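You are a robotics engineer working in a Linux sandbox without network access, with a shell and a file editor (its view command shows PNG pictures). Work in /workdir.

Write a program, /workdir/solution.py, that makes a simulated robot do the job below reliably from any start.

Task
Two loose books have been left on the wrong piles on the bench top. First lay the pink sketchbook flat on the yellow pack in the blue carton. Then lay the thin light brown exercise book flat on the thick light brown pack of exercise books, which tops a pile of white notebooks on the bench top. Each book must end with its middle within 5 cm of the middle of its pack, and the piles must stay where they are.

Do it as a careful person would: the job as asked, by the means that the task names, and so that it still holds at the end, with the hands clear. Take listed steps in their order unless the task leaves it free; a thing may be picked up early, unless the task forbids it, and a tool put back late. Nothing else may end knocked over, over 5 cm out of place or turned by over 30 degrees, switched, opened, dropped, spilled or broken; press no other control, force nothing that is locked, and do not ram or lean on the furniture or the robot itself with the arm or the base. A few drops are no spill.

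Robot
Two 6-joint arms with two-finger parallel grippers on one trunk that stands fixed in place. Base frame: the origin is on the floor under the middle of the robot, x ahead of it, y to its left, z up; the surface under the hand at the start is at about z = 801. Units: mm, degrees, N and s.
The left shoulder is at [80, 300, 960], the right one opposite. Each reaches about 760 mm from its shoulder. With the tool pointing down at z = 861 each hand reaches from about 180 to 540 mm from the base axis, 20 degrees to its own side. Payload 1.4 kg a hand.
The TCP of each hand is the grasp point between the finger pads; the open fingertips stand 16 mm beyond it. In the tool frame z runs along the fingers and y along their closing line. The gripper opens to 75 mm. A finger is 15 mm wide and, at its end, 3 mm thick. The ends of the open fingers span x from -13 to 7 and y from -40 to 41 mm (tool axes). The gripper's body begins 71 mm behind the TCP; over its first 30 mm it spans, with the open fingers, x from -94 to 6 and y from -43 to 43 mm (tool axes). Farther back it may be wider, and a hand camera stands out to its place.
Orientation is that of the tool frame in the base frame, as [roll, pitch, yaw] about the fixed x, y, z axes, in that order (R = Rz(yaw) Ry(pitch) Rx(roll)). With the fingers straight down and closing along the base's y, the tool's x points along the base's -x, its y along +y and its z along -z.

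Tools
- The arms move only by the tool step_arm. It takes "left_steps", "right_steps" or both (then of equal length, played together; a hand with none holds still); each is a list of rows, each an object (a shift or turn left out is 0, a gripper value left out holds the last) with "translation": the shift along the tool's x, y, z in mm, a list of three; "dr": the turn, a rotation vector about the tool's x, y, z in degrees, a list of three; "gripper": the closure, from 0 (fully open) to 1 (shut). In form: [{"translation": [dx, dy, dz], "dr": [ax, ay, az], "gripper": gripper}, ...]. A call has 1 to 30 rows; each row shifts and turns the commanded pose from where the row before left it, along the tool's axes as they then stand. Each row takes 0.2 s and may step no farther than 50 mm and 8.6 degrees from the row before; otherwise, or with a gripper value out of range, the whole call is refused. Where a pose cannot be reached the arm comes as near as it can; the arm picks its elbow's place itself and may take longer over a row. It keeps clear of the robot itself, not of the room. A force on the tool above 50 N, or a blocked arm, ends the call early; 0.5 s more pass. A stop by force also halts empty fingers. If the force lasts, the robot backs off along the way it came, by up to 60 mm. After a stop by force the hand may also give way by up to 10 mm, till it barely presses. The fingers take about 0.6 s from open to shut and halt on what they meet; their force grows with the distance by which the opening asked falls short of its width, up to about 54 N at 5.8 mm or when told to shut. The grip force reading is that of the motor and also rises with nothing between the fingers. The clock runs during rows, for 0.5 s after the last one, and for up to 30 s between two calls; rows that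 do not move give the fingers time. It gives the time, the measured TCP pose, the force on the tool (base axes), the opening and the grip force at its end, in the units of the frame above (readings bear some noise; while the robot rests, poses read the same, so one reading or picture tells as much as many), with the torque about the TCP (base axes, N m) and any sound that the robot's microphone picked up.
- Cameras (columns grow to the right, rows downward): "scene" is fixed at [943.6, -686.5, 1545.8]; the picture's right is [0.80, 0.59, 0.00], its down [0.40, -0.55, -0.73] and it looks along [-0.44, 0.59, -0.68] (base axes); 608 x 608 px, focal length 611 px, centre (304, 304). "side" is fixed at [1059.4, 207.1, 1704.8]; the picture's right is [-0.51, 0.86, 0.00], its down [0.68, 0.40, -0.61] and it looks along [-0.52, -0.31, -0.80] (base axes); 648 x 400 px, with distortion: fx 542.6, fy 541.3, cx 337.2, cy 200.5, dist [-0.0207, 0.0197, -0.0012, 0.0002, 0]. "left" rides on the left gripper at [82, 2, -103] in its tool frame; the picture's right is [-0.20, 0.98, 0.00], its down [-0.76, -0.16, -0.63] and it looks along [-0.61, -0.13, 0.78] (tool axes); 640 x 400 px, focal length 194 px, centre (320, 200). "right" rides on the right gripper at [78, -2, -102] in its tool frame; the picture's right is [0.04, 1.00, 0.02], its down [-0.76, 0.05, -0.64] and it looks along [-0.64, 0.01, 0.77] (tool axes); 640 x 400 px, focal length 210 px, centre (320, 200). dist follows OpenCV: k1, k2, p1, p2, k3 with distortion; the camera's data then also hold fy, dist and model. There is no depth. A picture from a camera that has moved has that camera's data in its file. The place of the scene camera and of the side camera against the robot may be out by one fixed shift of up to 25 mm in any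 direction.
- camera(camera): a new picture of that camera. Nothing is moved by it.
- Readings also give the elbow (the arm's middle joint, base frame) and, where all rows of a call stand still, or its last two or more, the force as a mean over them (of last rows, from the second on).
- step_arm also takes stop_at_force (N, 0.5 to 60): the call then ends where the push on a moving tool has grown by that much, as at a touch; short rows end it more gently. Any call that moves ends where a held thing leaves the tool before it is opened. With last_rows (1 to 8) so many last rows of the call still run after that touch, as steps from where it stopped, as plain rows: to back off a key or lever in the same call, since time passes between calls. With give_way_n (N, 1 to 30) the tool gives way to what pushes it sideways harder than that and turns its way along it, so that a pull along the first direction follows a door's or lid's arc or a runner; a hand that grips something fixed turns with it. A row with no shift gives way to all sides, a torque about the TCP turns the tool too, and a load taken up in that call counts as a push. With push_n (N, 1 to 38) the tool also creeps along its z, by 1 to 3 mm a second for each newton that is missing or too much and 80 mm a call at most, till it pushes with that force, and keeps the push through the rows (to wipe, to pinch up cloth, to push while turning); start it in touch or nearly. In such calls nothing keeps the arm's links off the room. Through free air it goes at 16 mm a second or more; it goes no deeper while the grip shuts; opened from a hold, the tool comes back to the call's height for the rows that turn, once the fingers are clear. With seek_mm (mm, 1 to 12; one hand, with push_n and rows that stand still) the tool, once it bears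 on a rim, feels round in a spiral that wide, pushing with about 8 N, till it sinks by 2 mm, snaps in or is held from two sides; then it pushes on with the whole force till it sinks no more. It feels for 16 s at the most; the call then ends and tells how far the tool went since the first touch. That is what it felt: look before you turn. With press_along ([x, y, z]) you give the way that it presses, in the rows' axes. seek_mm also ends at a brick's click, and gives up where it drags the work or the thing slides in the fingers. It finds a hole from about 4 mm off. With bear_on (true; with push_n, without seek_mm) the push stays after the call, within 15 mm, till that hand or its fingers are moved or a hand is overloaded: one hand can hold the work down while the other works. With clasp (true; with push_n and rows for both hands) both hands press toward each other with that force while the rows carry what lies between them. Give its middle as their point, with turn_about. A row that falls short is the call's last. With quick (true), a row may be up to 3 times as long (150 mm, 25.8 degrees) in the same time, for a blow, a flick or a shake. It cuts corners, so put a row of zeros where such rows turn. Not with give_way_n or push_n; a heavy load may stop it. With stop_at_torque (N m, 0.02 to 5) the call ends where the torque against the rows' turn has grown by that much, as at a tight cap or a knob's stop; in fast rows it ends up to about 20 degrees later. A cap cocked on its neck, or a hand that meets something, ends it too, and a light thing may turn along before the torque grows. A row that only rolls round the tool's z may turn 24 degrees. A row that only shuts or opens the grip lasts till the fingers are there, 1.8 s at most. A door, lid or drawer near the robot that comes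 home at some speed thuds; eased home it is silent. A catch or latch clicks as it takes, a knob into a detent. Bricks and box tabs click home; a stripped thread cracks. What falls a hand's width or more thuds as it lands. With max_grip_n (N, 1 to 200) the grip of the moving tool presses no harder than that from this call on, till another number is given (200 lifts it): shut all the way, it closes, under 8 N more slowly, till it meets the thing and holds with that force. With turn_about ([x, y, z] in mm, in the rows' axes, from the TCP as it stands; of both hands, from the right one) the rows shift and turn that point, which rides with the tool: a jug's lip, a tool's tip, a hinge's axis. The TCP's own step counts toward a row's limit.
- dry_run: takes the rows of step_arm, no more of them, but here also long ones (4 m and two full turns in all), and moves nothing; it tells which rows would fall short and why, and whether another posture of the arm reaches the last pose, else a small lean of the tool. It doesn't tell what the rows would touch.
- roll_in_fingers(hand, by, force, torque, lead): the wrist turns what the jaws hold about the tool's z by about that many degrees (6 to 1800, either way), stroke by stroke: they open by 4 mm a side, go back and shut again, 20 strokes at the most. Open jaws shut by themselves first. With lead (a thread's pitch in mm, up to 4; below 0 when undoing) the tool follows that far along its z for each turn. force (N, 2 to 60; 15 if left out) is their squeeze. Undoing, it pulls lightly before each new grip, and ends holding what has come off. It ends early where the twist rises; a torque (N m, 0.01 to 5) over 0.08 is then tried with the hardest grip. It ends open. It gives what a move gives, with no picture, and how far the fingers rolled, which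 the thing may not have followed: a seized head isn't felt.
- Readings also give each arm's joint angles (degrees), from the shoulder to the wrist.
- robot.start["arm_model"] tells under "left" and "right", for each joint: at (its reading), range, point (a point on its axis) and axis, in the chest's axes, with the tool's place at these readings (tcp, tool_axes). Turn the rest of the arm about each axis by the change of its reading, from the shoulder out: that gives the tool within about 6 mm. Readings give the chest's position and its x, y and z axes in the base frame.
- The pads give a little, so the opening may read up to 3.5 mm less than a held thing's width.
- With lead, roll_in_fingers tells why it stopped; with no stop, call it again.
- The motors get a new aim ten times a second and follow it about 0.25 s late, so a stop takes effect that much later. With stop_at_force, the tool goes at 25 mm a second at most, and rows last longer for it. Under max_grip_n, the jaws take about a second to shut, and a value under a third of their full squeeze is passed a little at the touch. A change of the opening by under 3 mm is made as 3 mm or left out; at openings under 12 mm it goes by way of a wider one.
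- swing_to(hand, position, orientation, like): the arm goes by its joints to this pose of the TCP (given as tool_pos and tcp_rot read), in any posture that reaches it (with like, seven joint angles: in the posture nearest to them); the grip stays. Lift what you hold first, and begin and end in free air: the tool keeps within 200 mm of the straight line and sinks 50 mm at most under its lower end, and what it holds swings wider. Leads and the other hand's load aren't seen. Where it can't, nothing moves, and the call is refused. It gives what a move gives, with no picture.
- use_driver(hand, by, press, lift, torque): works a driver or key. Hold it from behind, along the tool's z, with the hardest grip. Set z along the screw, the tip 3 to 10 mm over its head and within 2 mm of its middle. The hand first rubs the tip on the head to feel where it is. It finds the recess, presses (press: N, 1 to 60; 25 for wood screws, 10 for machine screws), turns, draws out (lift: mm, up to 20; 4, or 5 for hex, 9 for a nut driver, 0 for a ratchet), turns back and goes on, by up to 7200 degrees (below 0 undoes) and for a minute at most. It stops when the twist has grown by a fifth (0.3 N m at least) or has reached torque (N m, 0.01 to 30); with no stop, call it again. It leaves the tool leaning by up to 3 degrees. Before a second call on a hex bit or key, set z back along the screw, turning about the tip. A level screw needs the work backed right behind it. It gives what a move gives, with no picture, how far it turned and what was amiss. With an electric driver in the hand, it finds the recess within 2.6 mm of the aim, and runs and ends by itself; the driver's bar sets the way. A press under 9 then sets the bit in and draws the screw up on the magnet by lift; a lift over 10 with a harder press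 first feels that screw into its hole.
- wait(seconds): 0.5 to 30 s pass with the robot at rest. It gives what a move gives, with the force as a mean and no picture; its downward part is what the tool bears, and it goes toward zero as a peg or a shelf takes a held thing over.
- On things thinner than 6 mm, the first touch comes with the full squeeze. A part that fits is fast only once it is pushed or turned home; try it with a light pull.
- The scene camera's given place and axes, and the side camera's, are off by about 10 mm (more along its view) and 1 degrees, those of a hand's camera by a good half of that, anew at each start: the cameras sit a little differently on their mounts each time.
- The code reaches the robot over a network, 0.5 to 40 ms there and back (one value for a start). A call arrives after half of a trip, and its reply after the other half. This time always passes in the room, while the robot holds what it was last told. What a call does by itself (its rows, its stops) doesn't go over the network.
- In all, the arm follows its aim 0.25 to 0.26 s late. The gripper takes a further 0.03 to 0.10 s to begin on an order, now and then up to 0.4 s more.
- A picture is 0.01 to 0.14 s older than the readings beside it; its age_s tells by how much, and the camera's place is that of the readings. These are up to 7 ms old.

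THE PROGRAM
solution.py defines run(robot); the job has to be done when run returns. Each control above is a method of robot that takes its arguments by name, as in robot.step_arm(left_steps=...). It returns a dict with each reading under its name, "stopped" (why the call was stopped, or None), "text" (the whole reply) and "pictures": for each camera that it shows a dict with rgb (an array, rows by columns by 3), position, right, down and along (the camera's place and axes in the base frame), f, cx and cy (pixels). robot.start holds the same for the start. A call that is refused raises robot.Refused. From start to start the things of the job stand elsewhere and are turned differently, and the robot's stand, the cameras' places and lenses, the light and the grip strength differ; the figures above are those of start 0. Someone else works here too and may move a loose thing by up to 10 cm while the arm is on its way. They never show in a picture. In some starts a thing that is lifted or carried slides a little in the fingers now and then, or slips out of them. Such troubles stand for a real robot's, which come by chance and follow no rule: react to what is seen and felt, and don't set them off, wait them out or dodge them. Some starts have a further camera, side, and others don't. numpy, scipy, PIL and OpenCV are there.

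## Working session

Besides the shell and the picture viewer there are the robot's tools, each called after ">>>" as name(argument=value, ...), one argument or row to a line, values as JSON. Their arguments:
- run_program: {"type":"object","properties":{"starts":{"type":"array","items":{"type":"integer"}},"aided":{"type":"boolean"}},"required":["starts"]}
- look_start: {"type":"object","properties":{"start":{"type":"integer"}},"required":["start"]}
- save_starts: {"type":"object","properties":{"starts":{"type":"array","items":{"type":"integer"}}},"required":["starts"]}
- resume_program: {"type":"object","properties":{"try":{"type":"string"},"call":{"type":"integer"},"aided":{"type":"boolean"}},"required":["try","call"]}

Start 0 reads:
clock: 0.0
left_tool_pos: [397.0, 300.8, 885.2]
left_tcp_rot: [-179.6, 0.0, 180.0]
left_ft_force: [1.3, 0.4, 0.0]
left_ft_torque: [0.02, 0.03, -0.01]
left_finger_gap: 74.9
left_finger_force: 0.1
left_joint angles: [-0.3, 26.7, 0.0, 93.3, 60.0, 89.6, -0.3]
left_elbow: [199.1, 300.9, 1196.0]
right_tool_pos: [396.6, -300.5, 884.4]
right_tcp_rot: [179.6, 0.0, -180.0]
right_ft_force: [-0.2, -0.5, 0.4]
right_ft_torque: [0.01, -0.01, 0.05]
right_finger_gap: 74.9
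right_finger_force: 0.1
right_joint angles: [-0.2, 26.8, 0.0, 93.4, 59.9, 89.6, -0.2]
right_elbow: [198.9, -300.9, 1196.0]
chest position: [0.1, -0.0, 960.0]
chest axes: [[1.0, 0.0, 0.0], [0.0, 1.0, 0.0], [0.0, 0.0, 1.0]]
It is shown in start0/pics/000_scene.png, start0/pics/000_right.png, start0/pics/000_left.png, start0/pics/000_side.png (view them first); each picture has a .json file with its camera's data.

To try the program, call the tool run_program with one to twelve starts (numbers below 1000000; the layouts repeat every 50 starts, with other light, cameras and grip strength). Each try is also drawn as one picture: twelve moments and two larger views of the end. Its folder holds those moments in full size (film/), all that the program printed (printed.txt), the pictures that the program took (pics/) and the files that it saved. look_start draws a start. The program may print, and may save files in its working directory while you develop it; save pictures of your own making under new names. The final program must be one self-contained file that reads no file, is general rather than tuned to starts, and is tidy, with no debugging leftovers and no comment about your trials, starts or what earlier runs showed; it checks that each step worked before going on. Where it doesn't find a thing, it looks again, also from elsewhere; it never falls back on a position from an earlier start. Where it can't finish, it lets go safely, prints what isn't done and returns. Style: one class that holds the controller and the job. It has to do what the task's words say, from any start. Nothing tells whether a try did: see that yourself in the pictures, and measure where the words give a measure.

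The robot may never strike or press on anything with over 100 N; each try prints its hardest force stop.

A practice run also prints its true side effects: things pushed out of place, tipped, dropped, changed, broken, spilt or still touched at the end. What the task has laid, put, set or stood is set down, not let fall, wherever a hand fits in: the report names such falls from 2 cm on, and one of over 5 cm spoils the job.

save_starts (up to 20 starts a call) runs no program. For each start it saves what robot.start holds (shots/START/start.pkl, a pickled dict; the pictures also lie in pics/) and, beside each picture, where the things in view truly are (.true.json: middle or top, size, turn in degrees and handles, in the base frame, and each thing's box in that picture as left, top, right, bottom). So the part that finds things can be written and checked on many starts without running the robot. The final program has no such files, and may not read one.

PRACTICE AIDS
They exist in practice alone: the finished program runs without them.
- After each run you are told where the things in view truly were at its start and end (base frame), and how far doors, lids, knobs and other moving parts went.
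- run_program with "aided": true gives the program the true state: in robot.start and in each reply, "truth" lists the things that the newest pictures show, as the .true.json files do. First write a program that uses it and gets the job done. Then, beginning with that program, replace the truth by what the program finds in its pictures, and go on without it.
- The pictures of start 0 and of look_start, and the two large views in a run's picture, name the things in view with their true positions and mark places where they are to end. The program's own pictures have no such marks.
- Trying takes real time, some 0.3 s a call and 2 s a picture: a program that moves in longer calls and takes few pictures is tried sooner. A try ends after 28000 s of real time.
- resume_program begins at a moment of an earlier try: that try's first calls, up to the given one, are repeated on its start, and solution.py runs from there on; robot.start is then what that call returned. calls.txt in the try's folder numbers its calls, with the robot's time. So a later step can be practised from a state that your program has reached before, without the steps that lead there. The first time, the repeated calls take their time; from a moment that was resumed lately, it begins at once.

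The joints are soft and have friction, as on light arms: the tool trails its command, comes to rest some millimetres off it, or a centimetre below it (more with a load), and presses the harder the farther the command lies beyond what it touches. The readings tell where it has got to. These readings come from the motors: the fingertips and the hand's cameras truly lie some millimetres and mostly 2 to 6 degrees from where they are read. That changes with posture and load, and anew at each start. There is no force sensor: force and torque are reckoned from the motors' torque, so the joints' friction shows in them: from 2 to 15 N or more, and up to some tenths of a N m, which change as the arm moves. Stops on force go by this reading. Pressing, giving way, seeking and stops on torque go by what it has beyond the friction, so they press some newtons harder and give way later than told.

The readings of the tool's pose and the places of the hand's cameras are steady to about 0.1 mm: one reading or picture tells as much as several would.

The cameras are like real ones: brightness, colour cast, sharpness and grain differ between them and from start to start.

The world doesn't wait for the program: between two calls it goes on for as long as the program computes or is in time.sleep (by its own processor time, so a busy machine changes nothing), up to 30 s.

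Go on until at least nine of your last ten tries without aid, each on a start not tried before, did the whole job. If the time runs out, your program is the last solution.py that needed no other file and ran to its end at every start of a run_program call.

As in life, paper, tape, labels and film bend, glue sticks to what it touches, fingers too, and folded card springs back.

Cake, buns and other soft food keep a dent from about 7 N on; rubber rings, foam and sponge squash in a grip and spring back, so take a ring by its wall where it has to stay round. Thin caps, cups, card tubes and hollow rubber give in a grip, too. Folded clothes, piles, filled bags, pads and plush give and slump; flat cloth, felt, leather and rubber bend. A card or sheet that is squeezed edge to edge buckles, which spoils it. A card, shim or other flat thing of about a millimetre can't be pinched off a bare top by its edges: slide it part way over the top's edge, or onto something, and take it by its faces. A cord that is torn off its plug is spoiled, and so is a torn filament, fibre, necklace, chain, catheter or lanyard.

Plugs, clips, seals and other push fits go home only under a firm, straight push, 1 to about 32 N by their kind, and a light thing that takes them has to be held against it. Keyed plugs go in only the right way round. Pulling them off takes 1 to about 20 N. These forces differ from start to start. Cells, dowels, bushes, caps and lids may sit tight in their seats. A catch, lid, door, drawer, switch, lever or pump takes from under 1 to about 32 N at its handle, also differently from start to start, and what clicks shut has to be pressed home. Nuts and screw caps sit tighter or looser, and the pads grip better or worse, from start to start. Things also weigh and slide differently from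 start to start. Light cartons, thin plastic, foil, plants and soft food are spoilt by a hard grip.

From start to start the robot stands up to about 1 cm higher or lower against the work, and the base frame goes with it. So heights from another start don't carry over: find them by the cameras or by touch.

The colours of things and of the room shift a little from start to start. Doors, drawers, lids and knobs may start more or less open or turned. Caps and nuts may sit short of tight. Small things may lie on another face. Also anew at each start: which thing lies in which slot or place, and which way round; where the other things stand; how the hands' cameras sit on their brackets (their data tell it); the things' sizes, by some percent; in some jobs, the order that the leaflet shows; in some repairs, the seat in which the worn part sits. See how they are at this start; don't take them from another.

```bash
cd /workdir; ls -laR . | head -50; cat start0/pics/*.json; nproc; python3 -c "import cv2, scipy, numpy; print(cv2.__version__, scipy.__version__, numpy.__version__)"
```

```text
.:
total 16
drwxr-xr-x  4 agent agent 4096 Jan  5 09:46 .
drwxr-xr-x 22 root  root  4096 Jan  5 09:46 ..
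drwxr-xr-x  2 agent agent 4096 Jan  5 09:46 pics
drwxr-xr-x  3 agent agent 4096 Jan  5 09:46 start0

./pics:
total 8
drwxr-xr-x 2 agent agent 4096 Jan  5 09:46 .
drwxr-xr-x 4 agent agent 4096 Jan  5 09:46 ..

./start0:
total 12
drwxr-xr-x 3 agent agent 4096 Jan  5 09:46 .
drwxr-xr-x 4 agent agent 4096 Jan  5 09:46 ..
drwxr-xr-x 2 agent agent 4096 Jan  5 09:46 pics

./start0/pics:
total 1668
drwxr-xr-x 2 agent agent   4096 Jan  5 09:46 .
drwxr-xr-x 3 agent agent   4096 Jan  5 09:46 ..
-rw-r--r-- 1 agent agent    194 Jan  1  1970 000_left.json
-rw-r--r-- 1 agent agent 403675 Jan  1  1970 000_left.png
-rw-r--r-- 1 agent agent    194 Jan  1  1970 000_right.json
-rw-r--r-- 1 agent agent 334657 Jan  1  1970 000_right.png
-rw-r--r-- 1 agent agent    195 Jan  1  1970 000_scene.json
-rw-r--r-- 1 agent agent 545624 Jan  1  1970 000_scene.png
-rw-r--r-- 1 agent agent    274 Jan  1  1970 000_side.json
-rw-r--r-- 1 agent agent 391323 Jan  1  1970 000_side.png
{"position": [314.2, 303.8, 989.1], "right": [0.2037, 0.979, -0.009], "down": [0.7624, -0.1529, 0.6287], "along": [0.6142, -0.135, -0.7775], "f": 194.0, "cx": 320.0, "cy": 200.0, "age_s": 0.029}{"position": [319.0, -303.5, 985.9], "right": [-0.0407, 0.999, -0.018], "down": [0.7646, 0.0427, 0.643], "along": [0.6432, 0.0124, -0.7657], "f": 209.9, "cx": 320.0, "cy": 200.0, "age_s": 0.034}{"position": [943.6, -686.5, 1545.8], "right": [0.8042, 0.5943, 0.0], "down": [0.4036, -0.5462, -0.734], "along": [-0.4363, 0.5903, -0.6791], "f": 611.1, "cx": 304.0, "cy": 304.0, "age_s": 0.021}{"position": [1059.4, 207.1, 1704.8], "right": [-0.5078, 0.8614, 0.0], "down": [0.6849, 0.4038, -0.6065], "along": [-0.5225, -0.308, -0.795], "f": 542.6, "cx": 337.2, "cy": 200.5, "fy": 541.3, "dist": [-0.0207, 0.0197, -0.0012, 0.0002, 0], "model": "radial",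 "age_s": 0.037}2
4.12.0 1.16.1 2.3.5
```

View /workdir/start0/pics/000_scene.png

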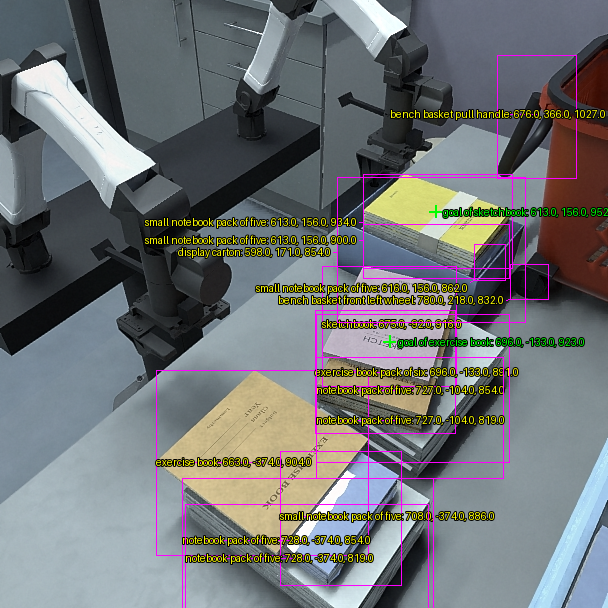

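View /workdir/start0/pics/000_side.png

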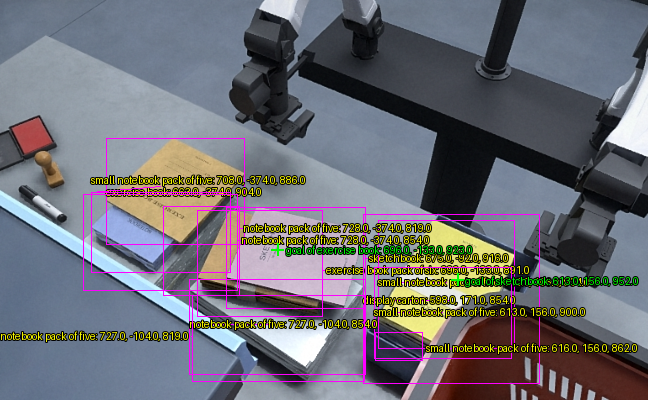

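View /workdir/start0/pics/000_left.png

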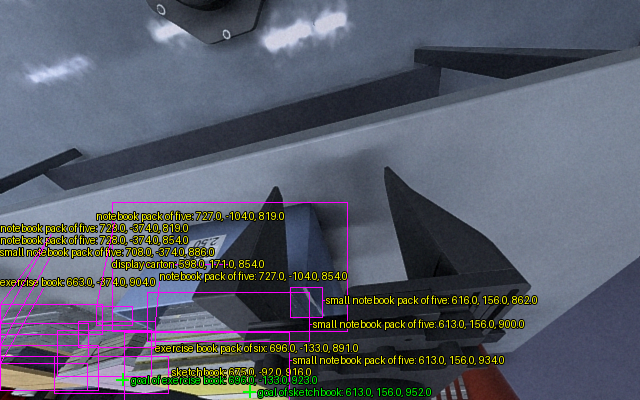

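View /workdir/start0/pics/000_right.png

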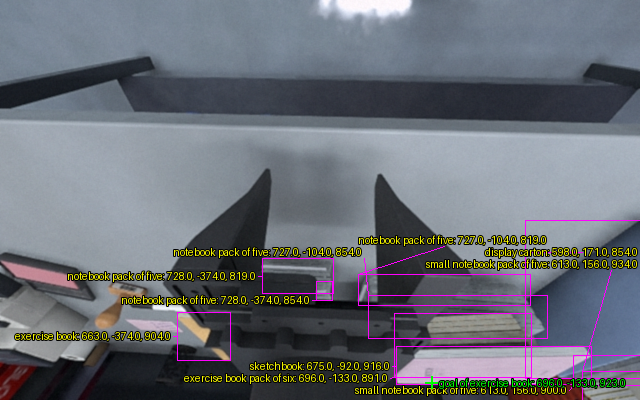

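>>> save_starts(
  starts=[0,1,2,3,4,5,6,7,8,9,10,11,12,13,14,15,16,17,18,19],
)

```text
shots/0: start.pkl, pics/000_scene.true.json, pics/000_right.true.json, pics/000_left.true.json, pics/000_side.true.json
shots/1: start.pkl, pics/000_scene.true.json, pics/000_right.true.json, pics/000_left.true.json, pics/000_side.true.json
shots/2: start.pkl, pics/000_scene.true.json, pics/000_right.true.json, pics/000_left.true.json, pics/000_side.true.json
shots/3: start.pkl, pics/000_scene.true.json, pics/000_right.true.json, pics/000_left.true.json, pics/000_side.true.json
shots/4: start.pkl, pics/000_scene.true.json, pics/000_right.true.json, pics/000_left.true.json, pics/000_side.true.json
shots/5: start.pkl, pics/000_scene.true.json, pics/000_right.true.json, pics/000_left.true.json, pics/000_side.true.json
shots/6: start.pkl, pics/000_scene.true.json, pics/000_right.true.json, pics/000_left.true.json, pics/000_side.true.json
shots/7: start.pkl, pics/000_scene.true.json, pics/000_right.true.json, pics/000_left.true.json, pics/000_side.true.json
shots/8: start.pkl, pics/000_scene.true.json, pics/000_right.true.json, pics/000_left.true.json, pics/000_side.true.json
shots/9: start.pkl, pics/000_scene.true.json, pics/000_right.true.json, pics/000_left.true.json, pics/000_side.true.json
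shots/10: start.pkl, pics/000_scene.true.json, pics/000_right.true.json, pics/000_left.true.json, pics/000_side.true.json
shots/11: start.pkl, pics/000_scene.true.json, pics/000_right.true.json, pics/000_left.true.json, pics/000_side.true.json
shots/12: start.pkl, pics/000_scene.true.json, pics/000_right.true.json, pics/000_left.true.json, pics/000_side.true.json
shots/13: start.pkl, pics/000_scene.true.json, pics/000_right.true.json, pics/000_left.true.json, pics/000_side.true.json
shots/14: start.pkl, pics/000_scene.true.json, pics/000_right.true.json, pics/000_left.true.json, pics/000_side.true.json
shots/15: start.pkl, pics/000_scene.true.json, pics/000_right.true.json, pics/000_left.true.json, pics/000_side.true.json
shots/16: start.pkl, pics/000_scene.true.json, pics/000_right.true.json, pics/000_left.true.json, pics/000_side.true.json
shots/17: start.pkl, pics/000_scene.true.json, pics/000_right.true.json, pics/000_left.true.json, pics/000_side.true.json
shots/18: start.pkl, pics/000_scene.true.json, pics/000_right.true.json, pics/000_left.true.json, pics/000_side.true.json
shots/19: start.pkl, pics/000_scene.true.json, pics/000_right.true.json, pics/000_left.true.json, pics/000_side.true.json
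```

```bash
cd /workdir; ls shots/0 shots/0/pics shots/1/pics; python3 -c "
import pickle,json,numpy as np
s=pickle.load(open('shots/0/start.pkl','rb'))
for k,v in s.items():
    if k=='pictures':
        for c,p in v.items(): print(c,{a:(b.shape if hasattr(b,'shape') else b) for a,b in p.items()})
    else: print(k,':',v)
"; cat shots/0/pics/000_scene.true.json
```

```text
shots/0:
pics
start.pkl

shots/0/pics:
000_left.json
000_left.png
000_left.true.json
000_right.json
000_right.png
000_right.true.json
000_scene.json
000_scene.png
000_scene.true.json
000_side.json
000_side.png
000_side.true.json

shots/1/pics:
000_left.json
000_left.png
000_left.true.json
000_right.json
000_right.png
000_right.true.json
000_scene.json
000_scene.png
000_scene.true.json
000_side.json
000_side.png
000_side.true.json
stopped : None
text : clock: 0.0
left_tool_pos: [397.0, 300.8, 885.2]
left_tcp_rot: [-179.6, 0.0, 180.0]
left_ft_force: [1.3, 0.4, 0.0]
left_ft_torque: [0.02, 0.03, -0.01]
left_finger_gap: 74.9
left_finger_force: 0.1
left_joint angles: [-0.3, 26.7, 0.0, 93.3, 60.0, 89.6, -0.3]
left_elbow: [199.1, 300.9, 1196.0]
right_tool_pos: [396.6, -300.5, 884.4]
right_tcp_rot: [179.6, 0.0, -180.0]
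right_ft_force: [-0.2, -0.5, 0.4]
right_ft_torque: [0.01, -0.01, 0.05]
right_finger_gap: 74.9
right_finger_force: 0.1
right_joint angles: [-0.2, 26.8, 0.0, 93.4, 59.9, 89.6, -0.2]
right_elbow: [198.9, -300.9, 1196.0]
chest position: [0.1, -0.0, 960.0]
chest axes: [[1.0, 0.0, 0.0], [0.0, 1.0, 0.0], [0.0, 0.0, 1.0]]
clock : 0.0
left_tool_pos : [397.0, 300.8, 885.2]
left_tcp_rot : [-179.6, 0.0, 180.0]
left_ft_force : [1.3, 0.4, 0.0]
left_ft_torque : [0.02, 0.03, -0.01]
left_finger_gap : 74.9
left_finger_force : 0.1
left_joint angles : [-0.3, 26.7, 0.0, 93.3, 60.0, 89.6, -0.3]
left_elbow : [199.1, 300.9, 1196.0]
right_tool_pos : [396.6, -300.5, 884.4]
right_tcp_rot : [179.6, 0.0, -180.0]
right_ft_force : [-0.2, -0.5, 0.4]
right_ft_torque : [0.01, -0.01, 0.05]
right_finger_gap : 74.9
right_finger_force : 0.1
right_joint angles : [-0.2, 26.8, 0.0, 93.4, 59.9, 89.6, -0.2]
right_elbow : [198.9, -300.9, 1196.0]
chest position : [0.1, -0.0, 960.0]
chest axes : [[1.0, 0.0, 0.0], [0.0, 1.0, 0.0], [0.0, 0.0, 1.0]]
scene {'position': (3,), 'right': (3,), 'down': (3,), 'along': (3,), 'f': 611.1, 'cx': 304.0, 'cy': 304.0, 'age_s': 0.021, 'rgb': (608, 608, 3)}
right {'position': (3,), 'right': (3,), 'down': (3,), 'along': (3,), 'f': 209.9, 'cx': 320.0, 'cy': 200.0, 'age_s': 0.034, 'rgb': (400, 640, 3)}
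left {'position': (3,), 'right': (3,), 'down': (3,), 'along': (3,), 'f': 194.0, 'cx': 320.0, 'cy': 200.0, 'age_s': 0.029, 'rgb': (400, 640, 3)}
side {'position': (3,), 'right': (3,), 'down': (3,), 'along': (3,), 'f': 542.6, 'cx': 337.2, 'cy': 200.5, 'fy': 541.3, 'dist': (5,), 'model': 'radial', 'age_s': 0.037, 'rgb': (400, 648, 3)}
arm_model : {'left': {'at': [-0.29, 26.74, 0.0, 93.25, 60.01, 89.6, -0.33], 'range': [[-148.0, 173.0], [-88.0, 118.0], [0.0, 0.0], [2.0, 175.0], [-88.0, 88.0], [2.0, 178.0], [-118.0, 118.0]], 'point': [[60.0, 300.0, -40.9], [80.0, 300.1, 0.0], [80.0, 300.1, 0.0], [198.8, 300.7, 235.8], [441.0, 301.9, 165.2], [480.5, 302.2, 91.2], [441.0, 301.7, 55.9]], 'axis': [[0.0, 0.0, -1.0], [-0.0051, 1.0, 0.0], [0.0, 0.0, 0.0], [-0.0051, 1.0, 0.0], [-0.0051, 1.0, 0.0], [1.0, 0.0051, 0.0], [0.0, 0.007, 1.0]], 'slides': [False, False, False, False, False, False, False], 'tcp': [397.0, 300.8, -75.0], 'tool_axes': [[-1.0, 0.0006, 0.0], [0.0006, 1.0, -0.007], [0.0, -0.007, -1.0]]}, 'right': {'at': [-0.24, 26.75, 0.0, 93.37, 59.92, 89.61, -0.23], 'range': [[-148.0, 173.0], [-88.0, 118.0], [0.0, 0.0], [2.0, 175.0], [-88.0, 88.0], [2.0, 178.0], [-118.0, 118.0]], 'point': [[60.0, -300.0, -40.9], [80.0, -300.1, 0.0], [80.0, -300.1, 0.0], [198.8, -300.6, 235.7], [440.9, -301.6, 164.7], [480.3, -301.8, 90.7], [440.8, -301.4, 55.4]], 'axis': [[0.0, 0.0, 1.0], [0.0042, 1.0, 0.0], [0.0, 0.0, 0.0], [0.0042, 1.0, 0.0], [0.0042, 1.0, 0.0], [-1.0, 0.0042, 0.0006], [-0.0006, 0.0069, -1.0]], 'slides': [False, False, False, False, False, False, False], 'tcp': [396.7, -300.5, -75.6], 'tool_axes': [[-1.0, 0.0002, 0.0006], [0.0002, 1.0, 0.0069], [-0.0006, 0.0069, -1.0]]}}
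{"time_s": 0.0, "things": [{"name": "sketchbook", "centre": [675.0, -92.0, 916.0], "size": [150.0, 200.0, 9.0], "yaw": -164.0, "tilt": 0, "foot_top_z": [911.0, 920.0], "box": [322, 266, 456, 386]}, {"name": "small notebook pack of five", "centre": [613.0, 156.0, 934.0], "size": [150.0, 210.0, 30.0], "yaw": -89.0, "tilt": 0, "foot_top_z": [919.0, 949.0], "box": [363, 174, 512, 268]}, {"name": "exercise book", "centre": [663.0, -374.0, 904.0], "size": [181.0, 186.0, 6.0], "yaw": -90.0, "tilt": 0, "foot_top_z": [901.0, 907.0], "box": [156, 370, 368, 555]}, {"name": "exercise book pack of six", "centre": [696.0, -133.0, 891.0], "size": [150.0, 210.0, 40.0], "yaw": -164.0, "tilt": 0, "foot_top_z": [871.0, 911.0], "box": [315, 310, 455, 433]}, {"name": "display carton", "centre": [598.0, 171.0, 854.0], "size": [193.0, 270.0, 106.0], "yaw": -90.0, "tilt": 0, "foot_top_z": [801.0, 907.0], "box": [337, 177, 525, 322]}, {"name": "small notebook pack of five", "centre": [613.0, 156.0, 900.0], "size": [150.0, 210.0, 38.0], "yaw": -90.0, "tilt": 0, "foot_top_z": [881.0, 919.0], "box": [363, 224, 509, 278]}, {"name": "small notebook pack of five", "centre": [616.0, 156.0, 862.0], "size": [150.0, 210.0, 38.0], "yaw": -89.0, "tilt": 0, "foot_top_z": [843.0, 881.0], "box": [474, 244, 505, 280]}, {"name": "bench basket pull handle", "centre": [676.0, 366.0, 1027.0], "handles": [[666.0, 366.0, 976.0]], "moves": "turns", "axis": [0.0, 1.0, 0.0], "pivot": [696.0, 366.0, 1134.0], "now": -0.0, "shut_open": [0.0, 140.0], "box": [497, 55, 576, 178]}, {"name": "small notebook pack of five", "centre": [708.0, -374.0, 886.0], "size": [150.0, 210.0, 30.0], "yaw": -90.0, "tilt": 0, "foot_top_z": [871.0, 901.0], "box": [280, 451, 401, 585]}, {"name": "notebook pack of five", "centre": [728.0, -374.0,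 854.0], "size": [176.0, 250.0, 35.0], "yaw": -90.0, "tilt": 0, "foot_top_z": [836.0, 871.0], "box": [182, 478, 433, 608]}, {"name": "notebook pack of five", "centre": [728.0, -374.0, 819.0], "size": [176.0, 250.0, 35.0], "yaw": -90.0, "tilt": 0, "foot_top_z": [801.0, 836.0], "box": [185, 504, 428, 608]}, {"name": "notebook pack of five", "centre": [727.0, -104.0, 854.0], "size": [176.0, 250.0, 35.0], "yaw": -2.0, "tilt": 0, "foot_top_z": [836.0, 871.0], "box": [316, 314, 509, 462]}, {"name": "notebook pack of five", "centre": [727.0, -104.0, 819.0], "size": [176.0, 250.0, 35.0], "yaw": -2.0, "tilt": 0, "foot_top_z": [801.0, 836.0], "box": [316, 357, 503, 478]}, {"name": "bench basket front left wheel", "centre": [780.0, 218.0, 832.0], "moves": "turns", "axis": [0.0, 1.0, 0.0], "pivot": [780.0, 218.0, 832.0], "now": 0.0, "shut_open": [0.0, 360.0], "box": [510, 264, 548, 299]}]}
```

>>> save_starts(
  starts=[20,21,22,23,24,25,26,27,28,29,30,31,32,33,34,35,36,37,38,39],
)

```text
shots/20: start.pkl, pics/000_scene.true.json, pics/000_right.true.json, pics/000_left.true.json, pics/000_side.true.json
shots/21: start.pkl, pics/000_scene.true.json, pics/000_right.true.json, pics/000_left.true.json, pics/000_side.true.json
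shots/22: start.pkl, pics/000_scene.true.json, pics/000_right.true.json, pics/000_left.true.json, pics/000_side.true.json
shots/23: start.pkl, pics/000_scene.true.json, pics/000_right.true.json, pics/000_left.true.json, pics/000_side.true.json
shots/24: start.pkl, pics/000_scene.true.json, pics/000_right.true.json, pics/000_left.true.json, pics/000_side.true.json
shots/25: start.pkl, pics/000_scene.true.json, pics/000_right.true.json, pics/000_left.true.json, pics/000_side.true.json
shots/26: start.pkl, pics/000_scene.true.json, pics/000_right.true.json, pics/000_left.true.json, pics/000_side.true.json
shots/27: start.pkl, pics/000_scene.true.json, pics/000_right.true.json, pics/000_left.true.json, pics/000_side.true.json
shots/28: start.pkl, pics/000_scene.true.json, pics/000_right.true.json, pics/000_left.true.json, pics/000_side.true.json
shots/29: start.pkl, pics/000_scene.true.json, pics/000_right.true.json, pics/000_left.true.json, pics/000_side.true.json
shots/30: start.pkl, pics/000_scene.true.json, pics/000_right.true.json, pics/000_left.true.json, pics/000_side.true.json
shots/31: start.pkl, pics/000_scene.true.json, pics/000_right.true.json, pics/000_left.true.json, pics/000_side.true.json
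shots/32: start.pkl, pics/000_scene.true.json, pics/000_right.true.json, pics/000_left.true.json, pics/000_side.true.json
shots/33: start.pkl, pics/000_scene.true.json, pics/000_right.true.json, pics/000_left.true.json, pics/000_side.true.json
shots/34: start.pkl, pics/000_scene.true.json, pics/000_right.true.json, pics/000_left.true.json, pics/000_side.true.json
shots/35: start.pkl, pics/000_scene.true.json, pics/000_right.true.json, pics/000_left.true.json, pics/000_side.true.json
shots/36: start.pkl, pics/000_scene.true.json, pics/000_right.true.json, pics/000_left.true.json, pics/000_side.true.json
shots/37: start.pkl, pics/000_scene.true.json, pics/000_right.true.json, pics/000_left.true.json, pics/000_side.true.json
shots/38: start.pkl, pics/000_scene.true.json, pics/000_right.true.json, pics/000_left.true.json, pics/000_side.true.json
shots/39: start.pkl, pics/000_scene.true.json, pics/000_right.true.json, pics/000_left.true.json, pics/000_side.true.json
```

```bash
cd /workdir; mkdir -p dev; cat > dev/mont.py <<'E'
import sys,cv2,numpy as np
def mont(files,out,cols,scale=1.0,labels=None):
    ims=[cv2.imread(f) if isinstance(f,str) else f for f in files]
    ims=[cv2.resize(i,None,fx=scale,fy=scale,interpolation=cv2.INTER_AREA if scale<1 else cv2.INTER_CUBIC) for i in ims]
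    h=max(i.shape[0] for i in ims); w=max(i.shape[1] for i in ims)
    rows=(len(ims)+cols-1)//cols
    M=np.zeros((rows*h,cols*w,3),np.uint8)
    for k,i in enumerate(ims):
        i=i.copy()
        if labels: cv2.putText(i,str(labels[k]),(4,16),0,0.6,(0,255,0),2)
        M[k//cols*h:k//cols*h+i.shape[0],k%cols*w:k%cols*w+i.shape[1]]=i
    cv2.imwrite(out,M)
E
python3 -c "
import sys;sys.path.insert(0,'dev')
from mont import *
mont([f'shots/{i}/pics/000_scene.png' for i in range(0,6)],'dev/m.png',3,1,list(range(6)))
mont([f'shots/{i}/pics/000_scene.png' for i in range(6,18)],'dev/m2.png',4,0.75,list(range(6,18)))
import json,os
for i in range(40):
    t=json.load(open(f'shots/{i}/pics/000_scene.true.json'))['things']
    print(i,'S' if os.path.exists(f'shots/{i}/pics/000_side.png') else '-', ' | '.join(f\"{x['name'][:3]} {[int(v) for v in x['centre']]} {[int(v) for v in x['size']]} {x['yaw']:.0f}\".replace(', ',',') for x in t[:4]))
"
```

```text
0 S ske [675,-92,916] [150,200,9] -164 | sma [613,156,934] [150,210,30] -89 | exe [663,-374,904] [181,186,6] -90 | exe [696,-133,891] [150,210,40] -164
1 S ske [662,-13,923] [150,200,9] -146 | sma [606,221,941] [150,210,30] 91 | exe [672,-320,911] [181,186,6] -90 | exe [694,-46,898] [150,210,40] -146
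2 S ske [676,33,909] [150,200,9] 127 | sma [603,296,927] [150,210,30] -99 | exe [622,-247,898] [181,186,6] -97 | exe [645,-1,885] [150,210,40] 127
3 S ske [631,31,919] [150,200,9] -157 | sma [552,260,937] [150,210,30] -88 | exe [635,-281,907] [181,186,6] -88 | exe [657,-7,894] [150,210,40] -157
4 S ske [665,64,905] [150,200,9] -35 | sma [601,344,923] [150,210,30] -98 | exe [639,-197,893] [181,186,6] -93 | exe [684,106,880] [150,210,40] -35
5 S ske [617,154,906] [150,200,9] -128 | sma [539,424,924] [150,210,30] -90 | exe [600,-121,894] [181,186,6] -90 | exe [657,133,881] [150,210,40] -128
6 S ske [710,116,919] [150,200,9] 67 | sma [609,408,937] [150,210,30] 81 | exe [632,-141,907] [181,186,6] -94 | exe [666,125,894] [150,210,40] 67
7 S ske [631,-64,912] [150,200,9] -100 | sma [595,220,930] [150,210,30] -96 | exe [613,-342,900] [181,186,6] -95 | exe [677,-64,887] [150,210,40] -100
8 S ske [663,-34,910] [150,200,9] -179 | sma [539,196,928] [150,210,30] -84 | exe [637,-339,898] [181,186,6] -88 | exe [673,-78,885] [150,210,40] -179
9 S ske [650,-9,917] [150,200,9] 45 | sma [507,270,936] [150,210,30] -92 | exe [611,-274,906] [181,186,6] -87 | exe [612,17,893] [150,210,40] 45
10 S ske [684,182,909] [150,200,9] 55 | sma [568,464,927] [150,210,30] -93 | exe [620,-95,897] [181,186,6] -91 | exe [642,200,884] [150,210,40] 55
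11 S ske [656,-29,910] [150,200,9] 153 | sma [556,210,929] [150,210,30] 80 | exe [613,-332,899] [181,186,6] -92 | exe [643,-73,886] [150,210,40] 153
12 S ske [653,-61,911] [150,200,9] 3 | sma [579,228,929] [150,210,30] -95 | exe [640,-310,900] [181,186,6] -90 | exe [641,-16,887] [150,210,40] 3
13 S ske [634,114,912] [150,200,9] 0 | sma [505,414,930] [150,210,30] -92 | exe [631,-119,900] [181,186,6] -85 | exe [625,159,887] [150,210,40] 0
14 S ske [688,199,917] [150,200,9] 118 | sma [544,440,935] [150,210,30] -91 | exe [679,-94,905] [181,186,6] -83 | exe [652,171,893] [150,210,40] 118
15 S ske [678,-115,913] [150,200,9] -169 | sma [625,115,931] [150,210,30] -93 | exe [662,-425,901] [181,186,6] -91 | exe [695,-157,889] [150,210,40] -169
16 S ske [715,-71,905] [150,200,9] 57 | sma [571,182,923] [150,210,30] -83 | exe [685,-351,893] [181,186,6] -86 | exe [672,-54,880] [150,210,40] 57
17 S ske [646,3,917] [150,200,9] 14 | sma [546,300,935] [150,210,30] -96 | exe [606,-245,905] [181,186,6] -90 | exe [627,45,893] [150,210,40] 14
18 S ske [707,62,918] [150,200,9] 170 | sma [663,306,936] [150,210,30] -95 | exe [655,-245,906] [181,186,6] -97 | exe [708,16,893] [150,210,40] 170
19 S ske [729,15,909] [150,200,9] 131 | sma [624,258,927] [150,210,30] -87 | exe [694,-283,898] [181,186,6] -90 | exe [701,-21,885] [150,210,40] 131
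20 S ske [710,25,911] [150,200,9] 142 | sma [588,275,929] [150,210,30] -88 | exe [695,-276,899] [181,186,6] -87 | exe [689,-16,886] [150,210,40] 142
21 S ske [656,-24,920] [150,200,9] 102 | sma [549,210,938] [150,210,30] -91 | exe [603,-331,908] [181,186,6] -91 | exe [614,-42,895] [150,210,40] 102
22 S ske [721,47,913] [150,200,9] 127 | sma [594,286,931] [150,210,30] -86 | exe [701,-254,901] [181,186,6] -85 | exe [690,14,888] [150,210,40] 127
23 S ske [705,59,919] [150,200,9] 92 | sma [607,306,937] [150,210,30] -97 | exe [632,-235,907] [181,186,6] -93 | exe [660,49,894] [150,210,40] 92
24 S ske [709,0,916] [150,200,9] 111 | sma [591,273,934] [150,210,30] -87 | exe [680,-270,904] [181,186,6] -87 | exe [670,-25,891] [150,210,40] 111
25 S ske [706,-98,917] [150,200,9] 72 | sma [627,178,935] [150,210,30] -94 | exe [653,-363,905] [181,186,6] -94 | exe [661,-92,893] [150,210,40] 72
26 S ske [624,163,924] [150,200,9] -154 | sma [531,400,943] [150,210,30] -89 | exe [621,-141,913] [181,186,6] -87 | exe [652,126,900] [150,210,40] -154
27 S ske [668,142,915] [150,200,9] 86 | sma [596,396,933] [150,210,30] -96 | exe [599,-138,903] [181,186,6] -97 | exe [622,137,890] [150,210,40] 86
28 S ske [583,-95,909] [150,200,9] -47 | sma [526,189,928] [150,210,30] -98 | exe [548,-350,898] [181,186,6] -95 | exe [610,-59,885] [150,210,40] -47
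29 S ske [659,-49,915] [150,200,9] -44 | sma [567,249,933] [150,210,30] 100 | exe [657,-296,903] [181,186,6] -87 | exe [684,-10,890] [150,210,40] -44
30 S ske [668,81,917] [150,200,9] -96 | sma [608,338,935] [150,210,30] -86 | exe [693,-195,905] [181,186,6] -87 | exe [713,85,892] [150,210,40] -96
31 S ske [607,-81,910] [150,200,9] 54 | sma [511,213,928] [150,210,30] -91 | exe [536,-328,898] [181,186,6] -96 | exe [565,-62,886] [150,210,40] 54
32 S ske [647,-64,906] [150,200,9] 135 | sma [540,194,924] [150,210,30] -92 | exe [581,-356,894] [181,186,6] -94 | exe [621,-102,881] [150,210,40] 135
33 S ske [503,13,924] [150,200,9] -115 | sma [414,261,942] [150,210,30] -81 | exe [526,-266,912] [181,186,6] -85 | exe [547,2,899] [150,210,40] -115
34 S ske [625,50,917] [150,200,9] -58 | sma [573,348,935] [150,210,30] -87 | exe [640,-206,905] [181,186,6] -90 | exe [658,82,893] [150,210,40] -58
35 S ske [706,25,915] [150,200,9] 106 | sma [633,303,933] [150,210,30] -95 | exe [637,-248,903] [181,186,6] -97 | exe [665,4,890] [150,210,40] 106
36 S ske [753,10,906] [150,200,9] -151 | sma [642,258,924] [150,210,30] -87 | exe [757,-271,894] [181,186,6] -86 | exe [782,-25,882] [150,210,40] -151
37 S ske [699,114,917] [150,200,9] 136 | sma [582,367,936] [150,210,30] -89 | exe [665,-192,906] [181,186,6] -89 | exe [674,76,893] [150,210,40] 136
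38 S ske [682,28,917] [150,200,9] 90 | sma [573,289,935] [150,210,30] 91 | exe [607,-259,905] [181,186,6] -93 | exe [637,19,892] [150,210,40] 90
39 S ske [594,-37,908] [150,200,9] -147 | sma [536,211,926] [150,210,30] 77 | exe [543,-341,896] [181,186,6] -97 | exe [626,-70,883] [150,210,40] -147
```

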